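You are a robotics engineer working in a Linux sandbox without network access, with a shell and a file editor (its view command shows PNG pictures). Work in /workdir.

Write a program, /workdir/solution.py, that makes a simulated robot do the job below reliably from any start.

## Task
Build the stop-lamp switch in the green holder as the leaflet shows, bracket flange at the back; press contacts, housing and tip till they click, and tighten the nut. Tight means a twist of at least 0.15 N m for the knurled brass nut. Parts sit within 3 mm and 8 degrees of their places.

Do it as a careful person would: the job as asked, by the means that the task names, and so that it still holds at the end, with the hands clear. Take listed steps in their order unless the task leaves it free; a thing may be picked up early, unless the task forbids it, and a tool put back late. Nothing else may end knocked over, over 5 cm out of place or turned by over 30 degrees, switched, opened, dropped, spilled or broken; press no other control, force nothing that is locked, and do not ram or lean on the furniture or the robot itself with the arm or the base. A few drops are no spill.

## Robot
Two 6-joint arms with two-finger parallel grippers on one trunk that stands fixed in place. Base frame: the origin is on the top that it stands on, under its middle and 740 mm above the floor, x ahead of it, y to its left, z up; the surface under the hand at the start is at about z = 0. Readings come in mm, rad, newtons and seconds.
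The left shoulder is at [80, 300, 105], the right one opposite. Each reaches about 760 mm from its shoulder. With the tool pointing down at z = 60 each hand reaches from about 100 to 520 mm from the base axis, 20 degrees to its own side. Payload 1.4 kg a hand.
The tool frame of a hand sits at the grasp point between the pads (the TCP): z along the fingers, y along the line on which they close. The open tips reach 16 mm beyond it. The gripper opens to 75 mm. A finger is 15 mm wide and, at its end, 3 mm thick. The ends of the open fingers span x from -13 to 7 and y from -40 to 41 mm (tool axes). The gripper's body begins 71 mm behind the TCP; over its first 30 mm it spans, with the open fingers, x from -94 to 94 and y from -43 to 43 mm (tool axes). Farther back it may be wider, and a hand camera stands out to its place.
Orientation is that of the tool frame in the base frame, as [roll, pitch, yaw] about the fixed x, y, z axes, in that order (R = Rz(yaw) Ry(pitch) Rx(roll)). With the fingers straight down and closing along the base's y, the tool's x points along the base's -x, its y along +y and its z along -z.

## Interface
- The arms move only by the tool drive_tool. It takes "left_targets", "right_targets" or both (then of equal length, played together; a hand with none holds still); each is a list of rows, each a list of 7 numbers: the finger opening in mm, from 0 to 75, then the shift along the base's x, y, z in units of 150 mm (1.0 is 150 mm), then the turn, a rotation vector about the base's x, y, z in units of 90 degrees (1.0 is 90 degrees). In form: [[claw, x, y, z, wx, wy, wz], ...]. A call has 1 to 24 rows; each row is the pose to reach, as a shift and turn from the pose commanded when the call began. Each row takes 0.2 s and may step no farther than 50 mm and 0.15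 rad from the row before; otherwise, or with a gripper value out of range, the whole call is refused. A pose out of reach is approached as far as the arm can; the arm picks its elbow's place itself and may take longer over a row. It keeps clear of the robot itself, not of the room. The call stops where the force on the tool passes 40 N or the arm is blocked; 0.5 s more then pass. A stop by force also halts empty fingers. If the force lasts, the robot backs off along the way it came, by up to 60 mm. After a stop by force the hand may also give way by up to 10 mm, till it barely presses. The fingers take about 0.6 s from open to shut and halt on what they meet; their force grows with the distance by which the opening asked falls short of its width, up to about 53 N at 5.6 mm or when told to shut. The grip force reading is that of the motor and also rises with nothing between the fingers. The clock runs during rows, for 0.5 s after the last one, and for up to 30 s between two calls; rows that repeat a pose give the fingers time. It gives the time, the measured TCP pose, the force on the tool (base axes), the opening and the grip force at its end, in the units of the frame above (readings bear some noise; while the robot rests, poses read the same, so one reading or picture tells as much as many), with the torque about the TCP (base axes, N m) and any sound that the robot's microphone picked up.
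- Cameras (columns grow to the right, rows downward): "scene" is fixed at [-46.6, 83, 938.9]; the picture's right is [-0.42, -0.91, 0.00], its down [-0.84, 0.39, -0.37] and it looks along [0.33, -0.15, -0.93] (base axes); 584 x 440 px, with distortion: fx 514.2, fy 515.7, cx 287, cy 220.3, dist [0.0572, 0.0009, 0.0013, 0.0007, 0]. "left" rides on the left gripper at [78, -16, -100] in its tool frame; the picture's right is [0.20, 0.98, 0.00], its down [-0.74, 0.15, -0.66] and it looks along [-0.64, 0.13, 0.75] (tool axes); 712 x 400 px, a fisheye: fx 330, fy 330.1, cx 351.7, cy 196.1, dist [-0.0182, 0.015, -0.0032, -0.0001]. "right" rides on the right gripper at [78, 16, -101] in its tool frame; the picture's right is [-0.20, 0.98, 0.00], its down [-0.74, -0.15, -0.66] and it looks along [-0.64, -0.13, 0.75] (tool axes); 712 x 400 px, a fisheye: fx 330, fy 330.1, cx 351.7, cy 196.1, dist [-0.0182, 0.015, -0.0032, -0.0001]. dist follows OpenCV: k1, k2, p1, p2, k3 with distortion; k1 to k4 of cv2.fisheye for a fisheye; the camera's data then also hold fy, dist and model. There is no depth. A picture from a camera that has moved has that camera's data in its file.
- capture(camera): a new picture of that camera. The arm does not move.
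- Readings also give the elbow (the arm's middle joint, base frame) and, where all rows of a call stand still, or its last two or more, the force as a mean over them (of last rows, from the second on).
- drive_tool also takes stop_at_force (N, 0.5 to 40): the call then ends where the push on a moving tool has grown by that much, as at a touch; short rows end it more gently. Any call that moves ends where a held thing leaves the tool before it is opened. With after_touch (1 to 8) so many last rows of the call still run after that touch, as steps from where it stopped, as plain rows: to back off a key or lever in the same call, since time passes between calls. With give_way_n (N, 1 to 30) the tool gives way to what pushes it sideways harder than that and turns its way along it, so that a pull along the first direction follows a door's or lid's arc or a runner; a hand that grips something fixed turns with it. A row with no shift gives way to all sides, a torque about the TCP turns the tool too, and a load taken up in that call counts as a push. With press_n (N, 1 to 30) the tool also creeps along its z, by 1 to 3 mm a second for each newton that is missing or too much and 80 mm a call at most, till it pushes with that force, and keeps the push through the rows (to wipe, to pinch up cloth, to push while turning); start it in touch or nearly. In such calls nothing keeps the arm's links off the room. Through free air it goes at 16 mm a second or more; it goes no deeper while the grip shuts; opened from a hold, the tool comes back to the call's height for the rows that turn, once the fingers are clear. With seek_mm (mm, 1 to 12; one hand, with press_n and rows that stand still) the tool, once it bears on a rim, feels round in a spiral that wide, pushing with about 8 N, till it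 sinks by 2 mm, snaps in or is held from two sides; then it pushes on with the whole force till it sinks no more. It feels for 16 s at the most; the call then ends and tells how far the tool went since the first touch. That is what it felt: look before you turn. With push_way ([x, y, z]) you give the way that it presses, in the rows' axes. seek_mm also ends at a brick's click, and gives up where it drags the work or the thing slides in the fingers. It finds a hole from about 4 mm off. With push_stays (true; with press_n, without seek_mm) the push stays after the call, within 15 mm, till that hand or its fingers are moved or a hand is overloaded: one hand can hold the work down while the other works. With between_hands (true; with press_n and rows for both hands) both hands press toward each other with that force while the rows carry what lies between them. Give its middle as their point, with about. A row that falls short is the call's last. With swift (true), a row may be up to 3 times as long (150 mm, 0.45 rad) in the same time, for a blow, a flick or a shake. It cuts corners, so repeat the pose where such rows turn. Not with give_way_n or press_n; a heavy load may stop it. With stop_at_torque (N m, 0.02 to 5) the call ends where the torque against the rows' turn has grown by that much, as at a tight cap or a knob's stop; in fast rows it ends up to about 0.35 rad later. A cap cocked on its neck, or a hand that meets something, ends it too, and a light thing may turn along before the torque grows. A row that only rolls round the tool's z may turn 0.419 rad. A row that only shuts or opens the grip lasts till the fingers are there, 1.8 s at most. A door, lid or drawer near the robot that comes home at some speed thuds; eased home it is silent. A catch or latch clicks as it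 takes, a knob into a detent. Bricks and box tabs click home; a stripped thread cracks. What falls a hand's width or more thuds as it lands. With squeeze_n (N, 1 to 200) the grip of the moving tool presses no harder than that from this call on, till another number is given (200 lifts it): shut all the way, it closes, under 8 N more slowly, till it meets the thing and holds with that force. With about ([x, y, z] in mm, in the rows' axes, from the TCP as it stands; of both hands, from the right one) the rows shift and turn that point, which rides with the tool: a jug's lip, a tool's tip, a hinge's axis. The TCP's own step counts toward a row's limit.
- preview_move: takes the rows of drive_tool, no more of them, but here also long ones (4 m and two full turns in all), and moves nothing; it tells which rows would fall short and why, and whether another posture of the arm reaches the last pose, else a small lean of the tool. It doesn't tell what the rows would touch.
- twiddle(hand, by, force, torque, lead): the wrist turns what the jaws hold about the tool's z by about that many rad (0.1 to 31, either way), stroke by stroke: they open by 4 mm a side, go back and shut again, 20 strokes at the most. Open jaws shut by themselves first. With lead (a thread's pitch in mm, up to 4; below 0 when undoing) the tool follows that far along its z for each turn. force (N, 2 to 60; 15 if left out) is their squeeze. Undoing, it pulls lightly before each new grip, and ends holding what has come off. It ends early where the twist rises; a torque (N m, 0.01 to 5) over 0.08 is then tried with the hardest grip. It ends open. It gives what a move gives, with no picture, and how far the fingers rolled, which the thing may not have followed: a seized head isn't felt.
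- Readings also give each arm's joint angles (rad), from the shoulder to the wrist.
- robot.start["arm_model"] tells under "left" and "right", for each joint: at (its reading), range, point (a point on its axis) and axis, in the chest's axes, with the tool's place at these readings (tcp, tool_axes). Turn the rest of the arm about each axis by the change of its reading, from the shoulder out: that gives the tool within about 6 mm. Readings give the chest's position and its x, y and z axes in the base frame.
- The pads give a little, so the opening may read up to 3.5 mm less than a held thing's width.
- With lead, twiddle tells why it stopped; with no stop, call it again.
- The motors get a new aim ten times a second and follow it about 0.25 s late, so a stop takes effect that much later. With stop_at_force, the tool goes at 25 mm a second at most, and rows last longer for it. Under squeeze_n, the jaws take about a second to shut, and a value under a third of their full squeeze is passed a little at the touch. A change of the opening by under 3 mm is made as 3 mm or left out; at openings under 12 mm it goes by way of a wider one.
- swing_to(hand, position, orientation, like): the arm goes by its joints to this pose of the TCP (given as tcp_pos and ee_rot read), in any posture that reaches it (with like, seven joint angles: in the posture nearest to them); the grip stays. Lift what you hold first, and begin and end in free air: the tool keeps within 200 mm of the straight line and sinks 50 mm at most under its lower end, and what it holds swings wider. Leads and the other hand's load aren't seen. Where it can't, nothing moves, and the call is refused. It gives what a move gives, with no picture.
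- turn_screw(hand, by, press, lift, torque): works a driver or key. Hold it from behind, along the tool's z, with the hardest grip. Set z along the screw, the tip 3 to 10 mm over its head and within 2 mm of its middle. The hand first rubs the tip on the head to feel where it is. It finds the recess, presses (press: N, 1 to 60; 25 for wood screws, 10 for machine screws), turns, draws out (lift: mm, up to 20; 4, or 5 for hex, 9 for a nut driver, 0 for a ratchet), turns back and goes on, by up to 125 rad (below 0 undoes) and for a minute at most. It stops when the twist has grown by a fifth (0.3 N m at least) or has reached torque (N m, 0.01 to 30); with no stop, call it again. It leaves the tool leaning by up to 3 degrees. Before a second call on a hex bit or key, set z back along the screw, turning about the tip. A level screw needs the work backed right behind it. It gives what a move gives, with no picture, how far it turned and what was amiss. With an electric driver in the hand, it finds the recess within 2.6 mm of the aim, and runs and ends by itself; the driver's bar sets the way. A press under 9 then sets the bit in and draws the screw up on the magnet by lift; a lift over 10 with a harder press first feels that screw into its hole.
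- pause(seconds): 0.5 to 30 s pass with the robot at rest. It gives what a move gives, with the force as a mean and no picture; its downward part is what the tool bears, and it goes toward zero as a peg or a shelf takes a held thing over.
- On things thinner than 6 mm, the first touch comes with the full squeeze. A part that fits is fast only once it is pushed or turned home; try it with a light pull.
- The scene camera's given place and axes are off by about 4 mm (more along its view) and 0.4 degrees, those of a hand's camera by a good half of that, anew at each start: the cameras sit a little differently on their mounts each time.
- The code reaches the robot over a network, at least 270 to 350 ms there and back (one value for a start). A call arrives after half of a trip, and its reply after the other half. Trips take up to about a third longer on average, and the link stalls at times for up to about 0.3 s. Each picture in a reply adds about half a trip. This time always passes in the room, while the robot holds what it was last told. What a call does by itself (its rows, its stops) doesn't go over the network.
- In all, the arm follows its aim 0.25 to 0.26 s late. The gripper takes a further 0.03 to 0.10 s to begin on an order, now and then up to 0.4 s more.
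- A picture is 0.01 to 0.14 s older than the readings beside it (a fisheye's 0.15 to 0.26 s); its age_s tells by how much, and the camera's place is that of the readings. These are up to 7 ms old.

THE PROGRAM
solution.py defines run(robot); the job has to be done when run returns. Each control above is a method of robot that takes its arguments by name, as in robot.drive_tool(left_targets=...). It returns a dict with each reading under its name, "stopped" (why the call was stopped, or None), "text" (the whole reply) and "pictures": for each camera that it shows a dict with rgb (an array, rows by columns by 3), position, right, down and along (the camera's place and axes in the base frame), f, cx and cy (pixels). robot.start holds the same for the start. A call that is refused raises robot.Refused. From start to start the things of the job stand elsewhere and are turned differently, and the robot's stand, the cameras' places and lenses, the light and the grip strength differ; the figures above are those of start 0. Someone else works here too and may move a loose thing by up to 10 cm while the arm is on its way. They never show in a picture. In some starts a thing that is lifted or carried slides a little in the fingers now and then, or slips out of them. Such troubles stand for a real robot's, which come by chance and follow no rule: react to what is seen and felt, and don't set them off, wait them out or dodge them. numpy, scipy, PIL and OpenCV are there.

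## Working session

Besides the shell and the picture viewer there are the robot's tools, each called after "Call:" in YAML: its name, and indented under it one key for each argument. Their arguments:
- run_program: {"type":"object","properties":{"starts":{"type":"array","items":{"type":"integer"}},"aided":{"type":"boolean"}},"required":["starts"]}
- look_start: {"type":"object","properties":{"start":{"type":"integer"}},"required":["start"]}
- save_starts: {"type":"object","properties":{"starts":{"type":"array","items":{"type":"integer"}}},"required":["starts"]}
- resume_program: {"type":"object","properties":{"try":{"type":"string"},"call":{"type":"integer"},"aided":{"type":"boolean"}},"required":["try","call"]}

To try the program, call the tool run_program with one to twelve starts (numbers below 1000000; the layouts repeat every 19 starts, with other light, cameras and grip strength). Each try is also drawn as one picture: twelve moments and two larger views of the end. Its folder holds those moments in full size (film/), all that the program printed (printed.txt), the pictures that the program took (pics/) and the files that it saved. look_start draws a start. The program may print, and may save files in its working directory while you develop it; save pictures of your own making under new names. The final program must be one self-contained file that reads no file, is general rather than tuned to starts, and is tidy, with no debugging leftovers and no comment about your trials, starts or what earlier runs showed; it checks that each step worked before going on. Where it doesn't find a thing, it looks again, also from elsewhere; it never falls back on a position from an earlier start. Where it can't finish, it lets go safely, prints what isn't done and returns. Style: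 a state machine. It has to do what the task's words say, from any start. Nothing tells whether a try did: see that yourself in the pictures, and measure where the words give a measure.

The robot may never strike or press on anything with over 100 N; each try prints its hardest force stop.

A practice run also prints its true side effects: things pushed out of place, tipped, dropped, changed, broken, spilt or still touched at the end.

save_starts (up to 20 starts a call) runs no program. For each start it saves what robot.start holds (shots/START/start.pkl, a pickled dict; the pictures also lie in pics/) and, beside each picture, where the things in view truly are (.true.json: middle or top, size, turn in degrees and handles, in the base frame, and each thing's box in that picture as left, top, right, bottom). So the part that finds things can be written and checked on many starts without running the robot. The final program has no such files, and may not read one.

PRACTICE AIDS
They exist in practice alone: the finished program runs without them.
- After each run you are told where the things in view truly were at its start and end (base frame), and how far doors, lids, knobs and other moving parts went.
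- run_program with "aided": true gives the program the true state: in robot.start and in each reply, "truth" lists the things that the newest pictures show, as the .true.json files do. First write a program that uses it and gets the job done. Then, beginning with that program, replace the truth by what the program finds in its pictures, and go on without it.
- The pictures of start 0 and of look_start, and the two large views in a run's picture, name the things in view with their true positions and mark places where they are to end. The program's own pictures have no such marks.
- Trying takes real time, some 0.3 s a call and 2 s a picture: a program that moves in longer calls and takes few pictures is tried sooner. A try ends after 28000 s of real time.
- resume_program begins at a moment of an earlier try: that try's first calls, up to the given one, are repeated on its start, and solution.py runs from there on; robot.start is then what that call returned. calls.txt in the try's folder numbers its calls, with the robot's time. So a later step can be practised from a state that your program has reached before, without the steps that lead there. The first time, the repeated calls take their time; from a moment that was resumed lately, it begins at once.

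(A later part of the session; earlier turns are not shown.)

Call:
run_program:
  starts: [32,33,34,35,36,37,40,42,47]

```text
start 32: the program ran to its end; ended at 1732 s after 999 calls; force stops 0; side effects: none; picture: runs/025_start32/film.png
truly, at the start (base frame, mm): white terminal base middle [370.0, 87.0, 14.0], turned 98.0 degrees; steel spring middle [192.0, -129.0, 7.0], turned -74.0 degrees; yellow slider middle [289.0, 144.0, 8.0], turned -20.0 degrees; black plunger middle [300.0, -49.0, 28.0], turned -161.0 degrees; pedal bracket middle [276.0, -321.0, 2.0], turned -143.0 degrees; steel washer middle [266.0, -222.0, 6.0], turned -97.0 degrees; blue switch housing middle [243.0, -92.0, 26.0], turned 59.0 degrees; knurled brass nut middle [155.0, -100.0, 5.0], turned -92.0 degrees; red rubber tip middle [194.0, 48.0, 6.0], turned -149.0 degrees; fifth switch plunger middle [405.0, 286.0, 31.0], slid to 0.0 (shut 0.0, open 8.0); white door switch middle [402.0, 287.0, 8.0], turned -20.0 degrees; sixth switch plunger middle [406.0, 225.0, 31.0], slid to 0.0 (shut 0.0, open 8.0); third switch plunger middle [325.0, 286.0, 31.0], slid to 0.0 (shut 0.0, open 8.0); white door switch middle [402.0, 224.0, 8.0], turned 7.0 degrees; white door switch middle [322.0, 287.0, 8.0], turned -20.0 degrees; fourth switch plunger middle [326.0, 224.0, 31.0], slid to 0.0 (shut 0.0, open 8.0)
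truly, at the end (base frame, mm): white terminal base middle [318.0, -80.0, 25.0], turned 90.0 degrees; black plunger middle [317.0, -80.0, 69.0], turned 125.0 degrees; pedal bracket middle [320.0, -80.0, 51.0], turned -94.0 degrees; steel washer middle [318.0, -80.0, 63.0], turned 73.0 degrees; blue switch housing middle [318.0, -80.0, 51.0], turned 90.0 degrees; knurled brass nut middle [318.0, -80.0, 69.0], turned 131.0 degrees; red rubber tip middle [317.0, -80.0, 88.0], turned -30.0 degrees; first switch plunger middle [246.0, 289.0, 31.0], slid to 0.0 (shut 0.0, open 8.0); white door switch middle [242.0, 289.0, 8.0], turned 13.0 degrees; third switch plunger middle [325.0, 286.0, 31.0], slid to 0.0 (shut 0.0, open 8.0); white door switch middle [322.0, 287.0, 8.0], turned -20.0 degrees; second switch plunger middle [246.0, 224.0, 31.0], slid to 0.0 (shut 0.0, open 8.0); white door switch middle [242.0, 224.0, 8.0], turned 1.0 degrees; fourth switch plunger middle [326.0, 224.0, 31.0], slid to 0.0 (shut 0.0, open 8.0); white door switch middle [322.0, 224.0, 8.0], turned -4.0 degrees; fifth switch plunger middle [405.0, 286.0, 31.0], slid to 0.0 (shut 0.0, open 8.0)
truly, parts that move: fifth switch plunger slides from 0 (shut) to 8 (open) mm: 0 at the start, 0 to 0 on the way, 0 at the end; sixth switch plunger slides from 0 (shut) to 8 (open) mm: 0 at the start, 0 to 0 on the way, 0 at the end; third switch plunger slides from 0 (shut) to 8 (open) mm: 0 at the start, 0 to 0 on the way, 0 at the end; fourth switch plunger slides from 0 (shut) to 8 (open) mm: 0 at the start, 0 to 0 on the way, 0 at the end; first switch plunger slides from 0 (shut) to 8 (open) mm: 0 at the start, 0 to 0 on the way, 0 at the end; second switch plunger slides from 0 (shut) to 8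 (open) mm: 0 at the start, 0 to 0 on the way, 0 at the end
nut: it isn't where it was
nut: it doesn't run down the thread
nut: tightened with 0.22 N m
tip: the fingers can't get down beside it
tip: it jams at the entry
The switch is built.

start 33: the program ran to its end; ended at 1140 s after 553 calls; force stops 2, the hardest at 44 N; side effects: none; picture: runs/025_start33/film.png
truly, at the start (base frame, mm): white terminal base middle [196.0, -19.0, 14.0], turned -27.0 degrees; steel spring middle [311.0, -238.0, 7.0], turned -58.0 degrees; yellow slider middle [368.0, -140.0, 8.0], turned -44.0 degrees; black plunger middle [222.0, -242.0, 20.0], turned 126.0 degrees; pedal bracket middle [266.0, -135.0, 4.0], turned 51.0 degrees; steel washer middle [270.0, -228.0, 6.0], turned -96.0 degrees; blue switch housing middle [365.0, -252.0, 26.0], turned 124.0 degrees; knurled brass nut middle [386.0, 9.0, 5.0], turned 6.0 degrees; red rubber tip middle [332.0, -170.0, 6.0], turned 63.0 degrees; fifth switch plunger middle [405.0, 286.0, 31.0], slid to 0.0 (shut 0.0, open 8.0); white door switch middle [402.0, 287.0, 8.0], turned -20.0 degrees; sixth switch plunger middle [406.0, 225.0, 31.0], slid to 0.0 (shut 0.0, open 8.0); third switch plunger middle [325.0, 286.0, 31.0], slid to 0.0 (shut 0.0, open 8.0); white door switch middle [402.0, 224.0, 8.0], turned 7.0 degrees; white door switch middle [322.0, 287.0, 8.0], turned -20.0 degrees; fourth switch plunger middle [326.0, 224.0, 31.0], slid to 0.0 (shut 0.0, open 8.0)
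truly, at the end (base frame, mm): white terminal base middle [125.0, -35.0, 14.0], turned -44.0 degrees; steel spring middle [125.0, -35.0, 25.0], turned 175.0 degrees; yellow slider middle [368.0, -140.0, 8.0], turned -44.0 degrees; black plunger middle [222.0, -242.0, 20.0], turned 126.0 degrees; pedal bracket middle [266.0, -135.0, 4.0], turned 51.0 degrees; steel washer middle [270.0, -228.0, 6.0], turned -96.0 degrees; brass contact middle [132.0, -41.0, 18.0], turned 137.0 degrees; brass contact middle [119.0, -29.0, 19.0], turned 137.0 degrees; blue switch housing middle [365.0, -252.0, 26.0], turned 124.0 degrees; knurled brass nut middle [386.0, 9.0, 5.0], turned 6.0 degrees; red rubber tip middle [332.0, -170.0, 6.0], turned 63.0 degrees; first switch plunger middle [246.0, 289.0, 31.0], slid to 0.0 (shut 0.0, open 8.0); white door switch middle [242.0, 289.0, 8.0], turned 13.0 degrees; third switch plunger middle [325.0, 286.0, 31.0], slid to 0.0 (shut 0.0, open 8.0); white door switch middle [322.0, 287.0, 8.0], turned -20.0 degrees; second switch plunger middle [246.0, 224.0, 31.0], slid to 0.0 (shut 0.0, open 8.0)
truly, parts that move: fifth switch plunger slides from 0 (shut) to 8 (open) mm: 0 at the start, 0 to 0 on the way, 0 at the end; sixth switch plunger slides from 0 (shut) to 8 (open) mm: 0 at the start, 0 to 0 on the way, 0 at the end; third switch plunger slides from 0 (shut) to 8 (open) mm: 0 at the start, 0 to 0 on the way, 0 at the end; fourth switch plunger slides from 0 (shut) to 8 (open) mm: 0 at the start, 0 to 0 on the way, 0 at the end; first switch plunger slides from 0 (shut) to 8 (open) mm: 0 at the start, 0 to 0 on the way, 0 at the end; second switch plunger slides from 0 (shut) to 8 (open) mm: 0 at the start, 0 to 0 on the way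, 0 at the end
spring: it doesn't sit in its place
spring: no grip fits
spring: it jams at the entry
spring: stopped in row 3 (right hand): the force on the tool passed its limit at 44 N (the readings are from after the stop); the commanded pose is now the measured one
spring: stopped in row 3 (right hand): the force on the tool passed its limit at 43 N (the readings are from after the stop); the commanded pose is now the measured one
spring: it isn't where it was
spring: it is nowhere to be seen
Not done: spring, slider, plunger, housing, bracket, washer, nut, tip

start 34: the program ran to its end; ended at 1742 s after 985 calls; force stops 0; side effects: none; picture: runs/025_start34/film.png
truly, at the start (base frame, mm): white terminal base middle [322.0, 72.0, 14.0], turned 134.0 degrees; steel spring middle [281.0, -27.0, 7.0], turned 176.0 degrees; yellow slider middle [276.0, -119.0, 8.0], turned 22.0 degrees; black plunger middle [188.0, -45.0, 20.0], turned -148.0 degrees; pedal bracket middle [250.0, -350.0, 2.0], turned -81.0 degrees; steel washer middle [255.0, -215.0, 6.0], turned -98.0 degrees; brass contact middle [263.0, 97.0, 20.0], turned -90.0 degrees; brass contact middle [263.0, 59.0, 20.0], turned -90.0 degrees; blue switch housing middle [361.0, -6.0, 26.0], turned -106.0 degrees; knurled brass nut middle [322.0, -384.0, 5.0], turned -147.0 degrees; red rubber tip middle [177.0, -168.0, 6.0], turned -14.0 degrees; fifth switch plunger middle [405.0, 286.0, 31.0], slid to 0.0 (shut 0.0, open 8.0); white door switch middle [402.0, 287.0, 8.0], turned -20.0 degrees; sixth switch plunger middle [406.0, 225.0, 31.0], slid to 0.0 (shut 0.0, open 8.0); third switch plunger middle [325.0, 286.0, 31.0], slid to 0.0 (shut 0.0, open 8.0); white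 door switch middle [402.0, 224.0, 8.0], turned 7.0 degrees
truly, at the end (base frame, mm): white terminal base middle [318.0, -80.0, 25.0], turned -89.0 degrees; black plunger middle [317.0, -80.0, 69.0], turned 18.0 degrees; pedal bracket middle [320.0, -80.0, 51.0], turned -87.0 degrees; steel washer middle [318.0, -80.0, 63.0], turned -91.0 degrees; blue switch housing middle [318.0, -80.0, 50.0], turned -88.0 degrees; knurled brass nut middle [322.0, -384.0, 5.0], turned -147.0 degrees; red rubber tip middle [177.0, -168.0, 6.0], turned -14.0 degrees; first switch plunger middle [246.0, 289.0, 31.0], slid to 0.0 (shut 0.0, open 8.0); white door switch middle [242.0, 289.0, 8.0], turned 13.0 degrees; third switch plunger middle [325.0, 286.0, 31.0], slid to 0.0 (shut 0.0, open 8.0); white door switch middle [322.0, 287.0, 8.0], turned -20.0 degrees; second switch plunger middle [246.0, 224.0, 31.0], slid to 0.0 (shut 0.0, open 8.0); white door switch middle [242.0, 224.0, 8.0], turned 1.0 degrees; fourth switch plunger middle [326.0, 224.0, 31.0], slid to 0.0 (shut 0.0, open 8.0); white door switch middle [322.0, 224.0, 8.0], turned -4.0 degrees; fifth switch plunger middle [405.0, 286.0, 31.0], slid to 0.0 (shut 0.0, open 8.0)
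truly, parts that move: fifth switch plunger slides from 0 (shut) to 8 (open) mm: 0 at the start, 0 to 0 on the way, 0 at the end; sixth switch plunger slides from 0 (shut) to 8 (open) mm: 0 at the start, 0 to 0 on the way, 0 at the end; third switch plunger slides from 0 (shut) to 8 (open) mm: 0 at the start, 0 to 0 on the way, 0 at the end; first switch plunger slides from 0 (shut) to 8 (open) mm: 0 at the start, 0 to 0 on the way, 0 at the end; second switch plunger slides from 0 (shut) to 8 (open) mm: 0 at the start, 0 to 0 on the way, 0 at the end; fourth switch plunger slides from 0 (shut) to 8 (open) mm: 0 at the start, 0 to 0 on the way, 0 at the end
right contact: it isn't where it was
right contact: it is nowhere to be seen
spring: it jams at the entry
spring: it stops short of its seat
nut: the fingers can't get down beside it
nut: it is nowhere to be seen
nut: it is nowhere to be seen
Not done: nut, tip

start 35: the program ran to its end; ended at 1633 s after 892 calls; force stops 0; side effects: none; picture: runs/025_start35/film.png
truly, at the start (base frame, mm): white terminal base middle [215.0, -68.0, 14.0], turned -143.0 degrees; steel spring middle [375.0, -129.0, 7.0], turned -10.0 degrees; yellow slider middle [367.0, 161.0, 8.0], turned -39.0 degrees; black plunger middle [182.0, -196.0, 20.0], turned 174.0 degrees; pedal bracket middle [156.0, -122.0, 2.0], turned 18.0 degrees; steel washer middle [263.0, -247.0, 18.0], turned -90.0 degrees; brass contact middle [263.0, 97.0, 20.0], turned -90.0 degrees; blue switch housing middle [360.0, -338.0, 26.0], turned -64.0 degrees; knurled brass nut middle [333.0, -165.0, 5.0], turned -83.0 degrees; red rubber tip middle [346.0, -231.0, 6.0], turned -48.0 degrees; fifth switch plunger middle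 [405.0, 286.0, 31.0], slid to 0.0 (shut 0.0, open 8.0); white door switch middle [402.0, 287.0, 8.0], turned -20.0 degrees; sixth switch plunger middle [406.0, 225.0, 31.0], slid to 0.0 (shut 0.0, open 8.0); third switch plunger middle [325.0, 286.0, 31.0], slid to 0.0 (shut 0.0, open 8.0); white door switch middle [402.0, 224.0, 8.0], turned 7.0 degrees; white door switch middle [322.0, 287.0, 8.0], turned -20.0 degrees
truly, at the end (base frame, mm): white terminal base middle [318.0, -80.0, 25.0], turned -90.0 degrees; black plunger middle [318.0, -80.0, 69.0], turned 133.0 degrees; pedal bracket middle [320.0, -81.0, 51.0], turned -94.0 degrees; steel washer middle [318.0, -80.0, 63.0], turned 99.0 degrees; blue switch housing middle [318.0, -80.0, 51.0], turned -90.0 degrees; knurled brass nut middle [318.0, -80.0, 69.0], turned -151.0 degrees; red rubber tip middle [318.0, -80.0, 88.0], turned -122.0 degrees; first switch plunger middle [246.0, 289.0, 31.0], slid to 0.0 (shut 0.0, open 8.0); white door switch middle [242.0, 289.0, 8.0], turned 13.0 degrees; third switch plunger middle [325.0, 286.0, 31.0], slid to 0.0 (shut 0.0, open 8.0); white door switch middle [322.0, 287.0, 8.0], turned -20.0 degrees; second switch plunger middle [246.0, 224.0, 31.0], slid to 0.0 (shut 0.0, open 8.0); white door switch middle [242.0, 224.0, 8.0], turned 1.0 degrees; fourth switch plunger middle [326.0, 224.0, 31.0], slid to 0.0 (shut 0.0, open 8.0); white door switch middle [322.0, 224.0, 8.0], turned -4.0 degrees; fifth switch plunger middle [405.0, 286.0, 31.0], slid to 0.0 (shut 0.0, open 8.0)
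truly, parts that move: fifth switch plunger slides from 0 (shut) to 8 (open) mm: 0 at the start, 0 to 0 on the way, 0 at the end; sixth switch plunger slides from 0 (shut) to 8 (open) mm: 0 at the start, 0 to 0 on the way, 0 at the end; third switch plunger slides from 0 (shut) to 8 (open) mm: 0 at the start, 0 to 0 on the way, 0 at the end; first switch plunger slides from 0 (shut) to 8 (open) mm: 0 at the start, 0 to 0 on the way, 0 at the end; second switch plunger slides from 0 (shut) to 8 (open) mm: 0 at the start, 0 to 0 on the way, 0 at the end; fourth switch plunger slides from 0 (shut) to 8 (open) mm: 0 at the start, 0 to 0 on the way, 0 at the end
nut: stopped in row 22 (right hand): the held thing left the tool; the commanded pose is now the measured one
nut: stopped in row 16 (right hand): the held thing left the tool; the commanded pose is now the measured one
nut: tightened with 0.28 N m
The switch is built.

start 36: the program ran to its end; ended at 1469 s after 869 calls; force stops 0; side effects: none; picture: runs/025_start36/film.png
truly, at the start (base frame, mm): white terminal base middle [74.0, 91.0, 14.0], turned -136.0 degrees; yellow slider middle [325.0, 88.0, 8.0], turned 29.0 degrees; black plunger middle [254.0, 107.0, 20.0], turned -179.0 degrees; pedal bracket middle [103.0, -116.0, 2.0], turned -126.0 degrees; steel washer middle [210.0, -213.0, 6.0], turned -81.0 degrees; blue switch housing middle [302.0, -8.0, 26.0], turned -17.0 degrees; knurled brass nut middle [252.0, -348.0, 5.0], turned 17.0 degrees; red rubber tip middle [316.0, -138.0, 6.0], turned 86.0 degrees; fifth switch plunger middle [355.0, 286.0, 31.0], slid to 0.0 (shut 0.0, open 8.0); white door switch middle [352.0, 287.0, 8.0], turned -20.0 degrees; sixth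 switch plunger middle [356.0, 225.0, 31.0], slid to 0.0 (shut 0.0, open 8.0); white door switch middle [352.0, 224.0, 8.0], turned 7.0 degrees; third switch plunger middle [275.0, 286.0, 31.0], slid to 0.0 (shut 0.0, open 8.0); white door switch middle [272.0, 287.0, 8.0], turned -20.0 degrees; leaflet middle [507.0, 430.0, 133.0], turned -90.0 degrees; fourth switch plunger middle [276.0, 224.0, 31.0], slid to 0.0 (shut 0.0, open 8.0)
truly, at the end (base frame, mm): white terminal base middle [268.0, -80.0, 25.0], turned -90.0 degrees; black plunger middle [268.0, -80.0, 69.0], turned 162.0 degrees; pedal bracket middle [270.0, -80.0, 51.0], turned -93.0 degrees; steel washer middle [268.0, -80.0, 63.0], turned -99.0 degrees; blue switch housing middle [268.0, -80.0, 51.0], turned 91.0 degrees; knurled brass nut middle [268.0, -80.0, 69.0], turned -52.0 degrees; red rubber tip middle [268.0, -80.0, 88.0], turned -36.0 degrees; third switch plunger middle [275.0, 286.0, 31.0], slid to 0.0 (shut 0.0, open 8.0); white door switch middle [272.0, 287.0, 8.0], turned -20.0 degrees; white door switch middle [192.0, 289.0, 8.0], turned 13.0 degrees; fifth switch plunger middle [355.0, 286.0, 31.0], slid to 0.0 (shut 0.0, open 8.0); fourth switch plunger middle [276.0, 224.0, 31.0], slid to 0.0 (shut 0.0, open 8.0); white door switch middle [352.0, 287.0, 8.0], turned -20.0 degrees; white door switch middle [272.0, 224.0, 8.0], turned -4.0 degrees; white door switch middle [192.0, 224.0, 8.0], turned 1.0 degrees; sixth switch plunger middle [356.0, 225.0, 31.0], slid to 0.0 (shut 0.0, open 8.0)
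truly, parts that move: fifth switch plunger slides from 0 (shut) to 8 (open) mm: 0 at the start, 0 to 0 on the way, 0 at the end; sixth switch plunger slides from 0 (shut) to 8 (open) mm: 0 at the start, 0 to 0 on the way, 0 at the end; third switch plunger slides from 0 (shut) to 8 (open) mm: 0 at the start, 0 to 0 on the way, 0 at the end; fourth switch plunger slides from 0 (shut) to 8 (open) mm: 0 at the start, 0 to 0 on the way, 0 at the end; first switch plunger slides from 0 (shut) to 8 (open) mm: 0 at the start, 0 to 0 on the way, 0 at the end; second switch plunger slides from 0 (shut) to 8 (open) mm: 0 at the start, 0 to 0 on the way, 0 at the end
bracket: stopped in row 8 (right hand): the held thing left the tool; the commanded pose is now the measured one
nut: tightened with 0.24 N m
The switch is built.

start 37: the program ran to its end; ended at 2079 s after 1309 calls; force stops 0; side effects: none; picture: runs/025_start37/film.png
truly, at the start (base frame, mm): white terminal base middle [181.0, 17.0, 14.0], turned 120.0 degrees; steel spring middle [328.0, 25.0, 7.0], turned -5.0 degrees; yellow slider middle [215.0, -53.0, 8.0], turned 30.0 degrees; black plunger middle [420.0, -226.0, 20.0], turned 122.0 degrees; pedal bracket middle [100.0, -88.0, 2.0], turned 9.0 degrees; steel washer middle [263.0, -247.0, 18.0], turned -90.0 degrees; brass contact middle [263.0, 97.0, 20.0], turned -90.0 degrees; blue switch housing middle [337.0, -345.0, 26.0], turned 56.0 degrees; knurled brass nut middle [358.0, -218.0, 5.0], turned 10.0 degrees; red rubber tip middle [343.0, 73.0, 6.0], turned -78.0 degrees; fifth switch plunger middle [405.0, 286.0, 31.0], slid to 0.0 (shut 0.0, open 8.0); white door switch middle [402.0, 287.0, 8.0], turned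 -20.0 degrees; sixth switch plunger middle [406.0, 225.0, 31.0], slid to 0.0 (shut 0.0, open 8.0); third switch plunger middle [325.0, 286.0, 31.0], slid to 0.0 (shut 0.0, open 8.0); white door switch middle [402.0, 224.0, 8.0], turned 7.0 degrees; white door switch middle [322.0, 287.0, 8.0], turned -20.0 degrees
truly, at the end (base frame, mm): white terminal base middle [318.0, -80.0, 25.0], turned 90.0 degrees; black plunger middle [318.0, -80.0, 69.0], turned 134.0 degrees; pedal bracket middle [320.0, -80.0, 51.0], turned -90.0 degrees; steel washer middle [318.0, -80.0, 63.0], turned 171.0 degrees; blue switch housing middle [318.0, -80.0, 51.0], turned 90.0 degrees; knurled brass nut middle [318.0, -80.0, 69.0], turned -61.0 degrees; red rubber tip middle [318.0, -80.0, 88.0], turned 104.0 degrees; first switch plunger middle [246.0, 289.0, 31.0], slid to 0.0 (shut 0.0, open 8.0); white door switch middle [242.0, 289.0, 8.0], turned 13.0 degrees; third switch plunger middle [325.0, 286.0, 31.0], slid to 0.0 (shut 0.0, open 8.0); white door switch middle [322.0, 287.0, 8.0], turned -20.0 degrees; second switch plunger middle [246.0, 224.0, 31.0], slid to 0.0 (shut 0.0, open 8.0); white door switch middle [242.0, 224.0, 8.0], turned 1.0 degrees; fourth switch plunger middle [326.0, 224.0, 31.0], slid to 0.0 (shut 0.0, open 8.0); white door switch middle [322.0, 224.0, 8.0], turned -4.0 degrees; fifth switch plunger middle [405.0, 286.0, 31.0], slid to 0.0 (shut 0.0, open 8.0)
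truly, parts that move: fifth switch plunger slides from 0 (shut) to 8 (open) mm: 0 at the start, 0 to 0 on the way, 0 at the end; sixth switch plunger slides from 0 (shut) to 8 (open) mm: 0 at the start, 0 to 0 on the way, 0 at the end; third switch plunger slides from 0 (shut) to 8 (open) mm: 0 at the start, 0 to 0 on the way, 0 at the end; first switch plunger slides from 0 (shut) to 8 (open) mm: 0 at the start, 0 to 0 on the way, 0 at the end; second switch plunger slides from 0 (shut) to 8 (open) mm: 0 at the start, 0 to 0 on the way, 0 at the end; fourth switch plunger slides from 0 (shut) to 8 (open) mm: 0 at the start, 0 to 0 on the way, 0 at the end
left contact: it isn't where it was
slider: it jams at the entry
slider: it jams at the entry
slider: it jams at the entry
nut: tightened with 0.34 N m
tip: it isn't where it was
The switch is built.

start 40: the program ran to its end; ended at 1476 s after 883 calls; force stops 0; side effects: none; picture: runs/025_start40/film.png
truly, at the start (base frame, mm): white terminal base middle [392.0, -111.0, 14.0], turned 80.0 degrees; steel spring middle [425.0, 156.0, 7.0], turned 83.0 degrees; yellow slider middle [355.0, -7.0, 8.0], turned -172.0 degrees; black plunger middle [351.0, 110.0, 20.0], turned -56.0 degrees; pedal bracket middle [211.0, -85.0, 2.0], turned 139.0 degrees; steel washer middle [267.0, -226.0, 6.0], turned -91.0 degrees; brass contact middle [263.0, 97.0, 20.0], turned -90.0 degrees; blue switch housing middle [260.0, -80.0, 26.0], turned 94.0 degrees; knurled brass nut middle [333.0, -313.0, 5.0], turned 168.0 degrees; red rubber tip middle [154.0, -129.0, 6.0], turned -37.0 degrees; fifth switch plunger middle [405.0, 286.0, 31.0], slid to 0.0 (shut 0.0, open 8.0); white door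 switch middle [402.0, 287.0, 8.0], turned -20.0 degrees; sixth switch plunger middle [406.0, 225.0, 31.0], slid to 0.0 (shut 0.0, open 8.0); third switch plunger middle [325.0, 286.0, 31.0], slid to 0.0 (shut 0.0, open 8.0); white door switch middle [402.0, 224.0, 8.0], turned 7.0 degrees; white door switch middle [322.0, 287.0, 8.0], turned -20.0 degrees
truly, at the end (base frame, mm): white terminal base middle [318.0, -80.0, 25.0], turned 89.0 degrees; black plunger middle [318.0, -79.0, 69.0], turned -48.0 degrees; pedal bracket middle [320.0, -80.0, 51.0], turned -95.0 degrees; steel washer middle [318.0, -80.0, 63.0], turned 85.0 degrees; blue switch housing middle [318.0, -80.0, 51.0], turned 89.0 degrees; knurled brass nut middle [318.0, -80.0, 69.0], turned 46.0 degrees; red rubber tip middle [318.0, -79.0, 88.0], turned 143.0 degrees; first switch plunger middle [246.0, 289.0, 31.0], slid to 0.0 (shut 0.0, open 8.0); white door switch middle [242.0, 289.0, 8.0], turned 13.0 degrees; third switch plunger middle [325.0, 286.0, 31.0], slid to 0.0 (shut 0.0, open 8.0); white door switch middle [322.0, 287.0, 8.0], turned -20.0 degrees; second switch plunger middle [246.0, 224.0, 31.0], slid to 0.0 (shut 0.0, open 8.0); white door switch middle [242.0, 224.0, 8.0], turned 1.0 degrees; fourth switch plunger middle [326.0, 224.0, 31.0], slid to 0.0 (shut 0.0, open 8.0); white door switch middle [322.0, 224.0, 8.0], turned -4.0 degrees; fifth switch plunger middle [405.0, 286.0, 31.0], slid to 0.0 (shut 0.0, open 8.0)
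truly, parts that move: fifth switch plunger slides from 0 (shut) to 8 (open) mm: 0 at the start, 0 to 0 on the way, 0 at the end; sixth switch plunger slides from 0 (shut) to 8 (open) mm: 0 at the start, 0 to 0 on the way, 0 at the end; third switch plunger slides from 0 (shut) to 8 (open) mm: 0 at the start, 0 to 0 on the way, 0 at the end; first switch plunger slides from 0 (shut) to 8 (open) mm: 0 at the start, 0 to 0 on the way, 0 at the end; second switch plunger slides from 0 (shut) to 8 (open) mm: 0 at the start, 0 to 0 on the way, 0 at the end; fourth switch plunger slides from 0 (shut) to 8 (open) mm: 0 at the start, 0 to 0 on the way, 0 at the end
left contact: it isn't where it was
bracket: the way there is blocked
nut: tightened with 0.20 N m
The switch is built.

start 42: the program ran to its end; ended at 780 s after 395 calls; force stops 12, the hardest at 58 N; side effects: none; picture: runs/025_start42/film.png
truly, at the start (base frame, mm): white terminal base middle [259.0, -76.0, 14.0], turned -100.0 degrees; steel spring middle [449.0, 103.0, 7.0], turned -69.0 degrees; yellow slider middle [339.0, 132.0, 8.0], turned -16.0 degrees; black plunger middle [318.0, -292.0, 20.0], turned -94.0 degrees; pedal bracket middle [157.0, -112.0, 2.0], turned -68.0 degrees; steel washer middle [263.0, -247.0, 18.0], turned -90.0 degrees; blue switch housing middle [274.0, -378.0, 26.0], turned -118.0 degrees; knurled brass nut middle [350.0, -153.0, 5.0], turned -120.0 degrees; red rubber tip middle [375.0, 8.0, 6.0], turned -87.0 degrees; fifth switch plunger middle [405.0, 286.0, 31.0], slid to 0.0 (shut 0.0, open 8.0); white door switch middle [402.0, 287.0, 8.0], turned -20.0 degrees; sixth switch plunger middle [406.0, 225.0, 31.0], slid to 0.0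 (shut 0.0, open 8.0); third switch plunger middle [325.0, 286.0, 31.0], slid to 0.0 (shut 0.0, open 8.0); white door switch middle [402.0, 224.0, 8.0], turned 7.0 degrees; white door switch middle [322.0, 287.0, 8.0], turned -20.0 degrees; fourth switch plunger middle [326.0, 224.0, 31.0], slid to 0.0 (shut 0.0, open 8.0)
truly, at the end (base frame, mm): white terminal base middle [318.0, -80.0, 25.0], turned -90.0 degrees; steel spring middle [449.0, 103.0, 7.0], turned -69.0 degrees; yellow slider middle [339.0, 132.0, 8.0], turned -16.0 degrees; black plunger middle [318.0, -292.0, 20.0], turned -94.0 degrees; pedal bracket middle [157.0, -112.0, 2.0], turned -68.0 degrees; steel washer middle [263.0, -247.0, 18.0], turned -90.0 degrees; brass contact middle [318.0, -71.0, 29.0], turned 87.0 degrees; brass contact middle [318.0, -89.0, 29.0], turned -90.0 degrees; blue switch housing middle [274.0, -378.0, 26.0], turned -118.0 degrees; knurled brass nut middle [350.0, -153.0, 5.0], turned -120.0 degrees; red rubber tip middle [375.0, 8.0, 6.0], turned -87.0 degrees; first switch plunger middle [246.0, 289.0, 31.0], slid to 0.0 (shut 0.0, open 8.0); white door switch middle [242.0, 289.0, 8.0], turned 13.0 degrees; third switch plunger middle [325.0, 286.0, 31.0], slid to 0.0 (shut 0.0, open 8.0); sixth switch plunger middle [406.0, 225.0, 31.0], slid to 0.0 (shut 0.0, open 8.0); white door switch middle [402.0, 224.0, 8.0], turned 7.0 degrees
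truly, parts that move: fifth switch plunger slides from 0 (shut) to 8 (open) mm: 0 at the start, 0 to 0 on the way, 0 at the end; sixth switch plunger slides from 0 (shut) to 8 (open) mm: 0 at the start, 0 to 0 on the way, 0 at the end; third switch plunger slides from 0 (shut) to 8 (open) mm: 0 at the start, 0 to 0 on the way, 0 at the end; fourth switch plunger slides from 0 (shut) to 8 (open) mm: 0 at the start, 0 to 0 on the way, 0 at the end; first switch plunger slides from 0 (shut) to 8 (open) mm: 0 at the start, 0 to 0 on the way, 0 at the end; second switch plunger slides from 0 (shut) to 8 (open) mm: 0 at the start, 0 to 0 on the way, 0 at the end
left contact: it isn't where it was
left contact: the fingers can't get down beside it
spring: the fingers can't get down beside it
spring: stopped in row 11 (right hand): the force on the tool passed its limit at 40 N (the readings are from after the stop); the commanded pose is now the measured one
spring: stopped in row 4 (right hand): the force on the tool passed its limit at 40 N (the readings are from after the stop); the commanded pose is now the measured one
spring: stopped in row 3 (right hand): the force on the tool passed its limit at 40 N (the readings are from after the stop); the commanded pose is now the measured one
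spring: stopped in row 4 (right hand): the force on the tool passed its limit at 40 N (the readings are from after the stop); the commanded pose is now the measured one
spring: stopped in row 4 (right hand): the force on the tool passed its limit at 51 N (the readings are from after the stop); the commanded pose is now the measured one
spring: stopped in row 5 (right hand): the force on the tool passed its limit at 40 N (the readings are from after the stop); the commanded pose is now the measured one
spring: stopped in row 1 (right hand): the force on the tool passed its limit at 55 N (the readings are from after the stop); the commanded pose is now the measured one
spring: stopped in row 4 (right hand): the force on the tool passed its limit at 40 N (the readings are from after the stop); the commanded pose is now the measured one
spring: stopped in row 4 (right hand): the force on the tool passed its limit at 40 N (the readings are from after the stop); the commanded pose is now the measured one
spring: stopped in row 4 (right hand): the force on the tool passed its limit at 58 N (the readings are from after the stop); the commanded pose is now the measured one
spring: stopped in row 4 (right hand): the force on the tool passed its limit at 42 N (the readings are from after the stop); the commanded pose is now the measured one
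spring: stopped in row 3 (right hand): the force on the tool passed its limit at 40 N (the readings are from after the stop); the commanded pose is now the measured one
Not done: spring, slider, plunger, housing, bracket, washer, nut, tip

start 47: the program ran to its end; ended at 1769 s after 831 calls; force stops 0; side effects: none; picture: runs/025_start47/film.png
truly, at the start (base frame, mm): white terminal base middle [243.0, 171.0, 14.0], turned 35.0 degrees; steel spring middle [325.0, 124.0, 7.0], turned 8.0 degrees; yellow slider middle [177.0, 44.0, 8.0], turned -138.0 degrees; black plunger middle [331.0, -12.0, 20.0], turned -156.0 degrees; pedal bracket middle [285.0, -192.0, 17.0], turned -47.0 degrees; steel washer middle [263.0, -247.0, 18.0], turned -90.0 degrees; brass contact middle [263.0, 97.0, 20.0], turned -90.0 degrees; blue switch housing middle [159.0, -251.0, 26.0], turned -142.0 degrees; knurled brass nut middle [416.0, -218.0, 5.0], turned 135.0 degrees; red rubber tip middle [346.0, 70.0, 6.0], turned -24.0 degrees; fifth switch plunger middle [405.0, 286.0, 31.0], slid to 0.0 (shut 0.0, open 8.0); white door switch middle [402.0, 287.0, 8.0], turned -20.0 degrees; sixth switch plunger middle [406.0, 225.0, 31.0], slid to 0.0 (shut 0.0, open 8.0); third switch plunger middle [325.0, 286.0, 31.0], slid to 0.0 (shut 0.0, open 8.0); white door switch middle [402.0, 224.0, 8.0], turned 7.0 degrees; white door switch middle [322.0, 287.0, 8.0], turned -20.0 degrees
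truly, at the end (base frame, mm): white terminal base middle [318.0, -80.0, 25.0], turned 90.0 degrees; steel spring middle [319.0, -80.0, 36.0], turned -41.0 degrees; yellow slider middle [319.0, -79.0, 46.0], turned 180.0 degrees; black plunger middle [319.0, -79.0, 69.0], turned 56.0 degrees; pedal bracket middle [285.0, -192.0, 17.0], turned -47.0 degrees; steel washer middle [263.0, -247.0, 18.0], turned -90.0 degrees; brass contact middle [318.0, -71.0, 29.0], turned -88.0 degrees; brass contact middle [318.0, -89.0, 29.0], turned -91.0 degrees; blue switch housing middle [159.0, -251.0, 26.0], turned -142.0 degrees; knurled brass nut middle [416.0, -218.0, 5.0], turned 135.0 degrees; red rubber tip middle [346.0, 70.0, 6.0], turned -24.0 degrees; first switch plunger middle [246.0, 289.0, 31.0], slid to 0.0 (shut 0.0, open 8.0); white door switch middle [242.0, 289.0, 8.0], turned 13.0 degrees; white door switch middle [322.0, 287.0, 8.0], turned -20.0 degrees; white door switch middle [242.0, 224.0, 8.0], turned 1.0 degrees; white door switch middle [322.0, 224.0, 8.0], turned -4.0 degrees
truly, parts that move: fifth switch plunger slides from 0 (shut) to 8 (open) mm: 0 at the start, 0 to 0 on the way, 0 at the end; sixth switch plunger slides from 0 (shut) to 8 (open) mm: 0 at the start, 0 to 0 on the way, 0 at the end; third switch plunger slides from 0 (shut) to 8 (open) mm: 0 at the start, 0 to 0 on the way, 0 at the end; first switch plunger slides from 0 (shut) to 8 (open) mm: 0 at the start, 0 to 0 on the way, 0 at the end; second switch plunger slides from 0 (shut) to 8 (open) mm: 0 at the start, 0 to 0 on the way, 0 at the end; fourth switch plunger slides from 0 (shut) to 8 (open) mm: 0 at the start, 0 to 0 on the way, 0 at the end
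left contact: it isn't where it was
left contact: no grip fits
left contact: it isn't where it was
left contact: it isn't where it was
left contact: no grip fits
left contact: it isn't where it was
left contact: it isn't where it was
spring: it isn't where it was
housing: left hand out of reach, approached as far as the arm can
housing: it is nowhere to be seen
housing: it is nowhere to be seen
Not done: housing, bracket, washer, nut, tip
```

```bash
cd /workdir
cat lg; grep -n "" runs/025_start33/log.txt | sed -n '/find spring/,$p' | cut -c1-230 | head -70
```

```text
#!/bin/bash
# lg RUN [start]: log of a run
cat /workdir/runs/$1_start${2:-*}/log.txt | cut -c1-${W:-330}
116:[234] == find spring t=428 cpu=51 mem=295
117:[234] way 2.9 5041 32 {right <-7.3 -157.5 -0.2 t0 y165> c0.4 lean0 cl165 w8 o17 d0.0 tip[ 0.  -0.8  7.5]} {right <0.4 -0.4 29.0 t0 y180> c2.5 lean0 cl-180 w8 o13 d4.5 tip[ 0.  -0.8  7.5]}
118:[236] sight 0.78 True (0.2 -0.2 0.0 | 0.0 -0.0 0.0)
119:[238] take 11.2 (-0.5 0.5 -0.2 | 0.0 -0.1 -0.1)
120:[239] sight 0.78 True (0.0 -0.1 -0.0 | 0.2 -0.1 -0.0)
121:[240] take 1.0 (-0.2 0.3 0.4 | -0.1 0.1 -0.1)
122:[241] sight 0.76 True (0.1 0.1 0.0 | 0.1 -0.0 -0.0)
123:[241] take 0.0 (0.0 0.0 -0.6 | 0.3 -0.1 -0.2)
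124:[242] shut 7.4 8.2 32.6
125:[244] weigh 1 0.79 0.81 23 (-0.4 -0.0 0.0 | 0.1 -1.2 -0.0) 7.4
126:[244] carry {right <0.4 -0.4 29.0 t0 y180> c2.5 lean0 cl-180 w8 o13 d4.5 tip[ 0.  -0.8  7.5]}
127:[249] host base 0.82 347 (-0.0 0.1 -0.0 | -0.0 0.1 -0.1)
128:[249] weigh 2 0.81 0.74 57 (-0.3 0.3 -0.2 | -0.2 -2.3 0.1) 7.4
129:[250] moves 48:2.9,-1.8,1.3
130:[250] == insert spring t=459 cpu=55 mem=295
131:[253] moves 43:0.1,0.5,0.4
132:[253] host base 0.79 310 (-0.0 0.0 0.0 | 0.0 0.0 -0.0)
133:[253] weigh 2 0.78 0.76 43 (1.1 -0.1 -1.8 | 0.1 -1.1 -0.0) 7.4
134:[261] moves 42:0.2,0.1,-0.4 41:-0.1,-1.0,-0.8 40:0.1,-0.6,-0.8 39:-0.6,-0.1,-0.4 38:-1.1,-0.1,-0.6(3N) 36:-1.0,-0.1,0.3 35:-0.5,-0.2,1.3(4N) 34:-0.7,-0.6,1.5(8N)
135:[261] stall 0 -3.0
136:[264] moves 43:0.5,0.5,1.2
137:[264] register left 4 0.7 487 (-0.0 -0.5 0.4 | -0.0 -0.1 0.0)
138:[264] host base 0.81 317 (-0.1 0.4 0.1 | -0.3 -0.0 0.2)
139:[264] weigh 2 0.87 0.51 35 (-0.2 -0.2 0.3 | 0.8 -0.3 0.1) 7.4
140:[270] moves 42:-0.9,-0.7,-0.4 41:0.1,-0.1,-1.3 40:-0.2,0.3,-0.4 39:0.2,0.3,0.5 38:0.2,0.1,0.4(4N) 37:0.0,-0.2,1.1(9N)
141:[270] stall 0 -1.3
142:[273] moves 43:-0.5,-0.4,-0.1
143:[273] host base 0.78 320 (-0.0 0.1 0.0 | -0.1 -0.0 0.0)
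144:[273] weigh 2 0.81 0.7 35 (-0.0 -0.2 -0.1 | 0.6 -0.2 -0.0) 7.4
145:[279] moves 42:0.4,-0.1,0.8 41:-0.9,-0.3,-2.7 40:1.2,1.6,0.6 38:0.4,0.7,0.4 37:0.5,1.0,0.5 36:0.4,0.8,1.5(5N)
146:[279] stall 0 -0.9
147:[282] moves 43:0.3,-0.7,1.2
148:[282] host base 0.78 318 (0.1 -0.1 -0.0 | 0.1 0.1 0.0)
149:[282] weigh 2 0.72 0.7 46 (0.2 0.1 -0.2 | -0.1 0.2 0.1) 7.4
150:[291] moves 42:0.3,0.4,0.1 41:-0.3,-0.2,-0.2 40:-0.3,0.2,-1.3 39:-0.7,0.3,-1.2 38:-0.8,0.0,-1.3 37:-0.7,0.4,-0.4 35:-0.3,-0.1,0.6 34:-0.7,-0.3,0.7(6N) 34:-0.5,-0.6,1.5(7N)
151:[291] sunk to (-0.5 -0.6 6.0 | -0.0 0.0 -0.2)
152:[295] check spring 0.6 0.4 124 (-0.8 -0.4 2.5 | -0.1 -1.3 -0.0) <-0.5 -0.2 31.6 t1 y-0>
153:[295] TROUBLE check it doesn't sit in its place
154:[295] == recover spring t=512 cpu=57 mem=295
155:[297] == audit spring t=516 cpu=57 mem=295
156:[301] == find spring t=522 cpu=57 mem=295
157:[303] locate spring 9 [(0.39, '<0.9 3.3 22.8 t0 y-0>'), (0.27, '<-72.8 152.9 9.0 t90 y180>'), (0.25, '<155.0 -122.2 4.0 t90 y-175>')]
158:[307] leaning 0.48 0.49 <-0.1 1.7 28.9 t6 y-120>
159:[307] inspect spring 0.48 <2.5 -0.5 22.8 t0 y-0>
160:[309] locate spring 10 [(0.54, '<2.5 -0.5 22.8 t0 y-0>'), (0.39, '<-16.9 297.8 4.0 t90 y135>'), (0.29, '<-56.6 -76.5 4.0 t90 y-121>')]
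161:[313] register right 1 0.9 939 (-1.6 1.3 -0.8 | -0.3 -0.4 -0.0)
162:[313] leaning 0.5 0.57 <-0.3 1.2 28.2 t5 y-120>
163:[313] inspect spring 0.5 <2.3 -0.2 22.8 t0 y-0>
164:[315] locate spring 6 [(0.52, '<-1.7 3.4 22.8 t0 y-0>'), (0.23, '<149.8 -59.8 4.0 t90 y-176>'), (0.2, '<163.0 -125.9 4.0 t90 y-174>')]
165:[317] locate spring 3 [(0.33, '<-0.0 -0.7 22.8 t0 y-0>'), (0.27, '<-41.2 -69.1 4.0 t90 y144>'), (0.07, '<62.4 -217.5 -0.2 t0 y-0>')]
166:[319] locate spring 11 [(0.45, '<2.4 3.7 22.8 t0 y-0>'), (0.38, '<-75.9 -58.2 4.0 t90 y75>'), (0.35, '<-25.5 -25.7 27.0 t90 y180>')]
167:[319] way inf 207896 5994
168:[319] TROUBLE plan no grip fits
169:[319] == recover spring t=565 cpu=196 mem=430
170:[321] == audit spring t=599 cpu=196 mem=430
171:[325] == find spring t=605 cpu=196 mem=430
172:[327] locate spring 8 [(0.34, '<0.4 4.3 22.8 t0 y-0>'), (0.25, '<159.0 -167.1 4.0 t90 y-178>'), (0.24, '<154.7 -106.7 4.0 t90 y-167>')]
173:[331] leaning 0.52 0.64 <-0.7 0.8 28.5 t5 y-60>
174:[331] inspect spring 0.61 <-0.7 0.8 28.5 t5 y-60>
175:[331] way 11.8 20730 1158 {right <-0.7 0.8 28.5 t5 y-180> c6.2 lean26 cl-180 w8 o17 d0.0 tip[ 0.  -1.1  9.5]} {right <0.3 0.2 29.1 t0 y-165> c5.6 lean23 cl-165 w8 o13 d4.5 tip[ 0.  -1.1  9.5]}
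176:[333] sight 0.38 True (-0.1 0.3 0.0 | -0.0 -0.0 -0.0)
177:[334] take 12.3 (-0.7 0.3 -0.3 | -0.3 0.0 -0.1)
178:[335] sight 0.3 True (0.1 -0.2 -0.0 | 0.0 0.0 -0.0)
179:[341] moves 47:-0.9,0.0,-0.4 45:0.5,-0.1,-0.1 43:0.1,0.1,-0.1 41:0.1,-0.1,1.0
180:[341] take 1.0 (-0.5 -0.2 -0.6 | -0.0 0.1 0.1)
181:[342] sight 0.33 True (0.0 0.0 0.0 | 0.0 0.0 0.0)
182:[343] take 0.0 (0.3 -0.3 -0.0 | -0.1 0.1 -0.1)
183:[344] shut 8.6 8.2 40.5
184:[346] weigh 1 0.43 0.25 41 (-0.2 0.1 -0.1 | -0.3 -0.0 0.1) 8.6
185:[346] weigh 1 0.67 0.4 30 (-4.2 0.1 -0.9 | -0.5 -10.1 0.1) 8.6
```

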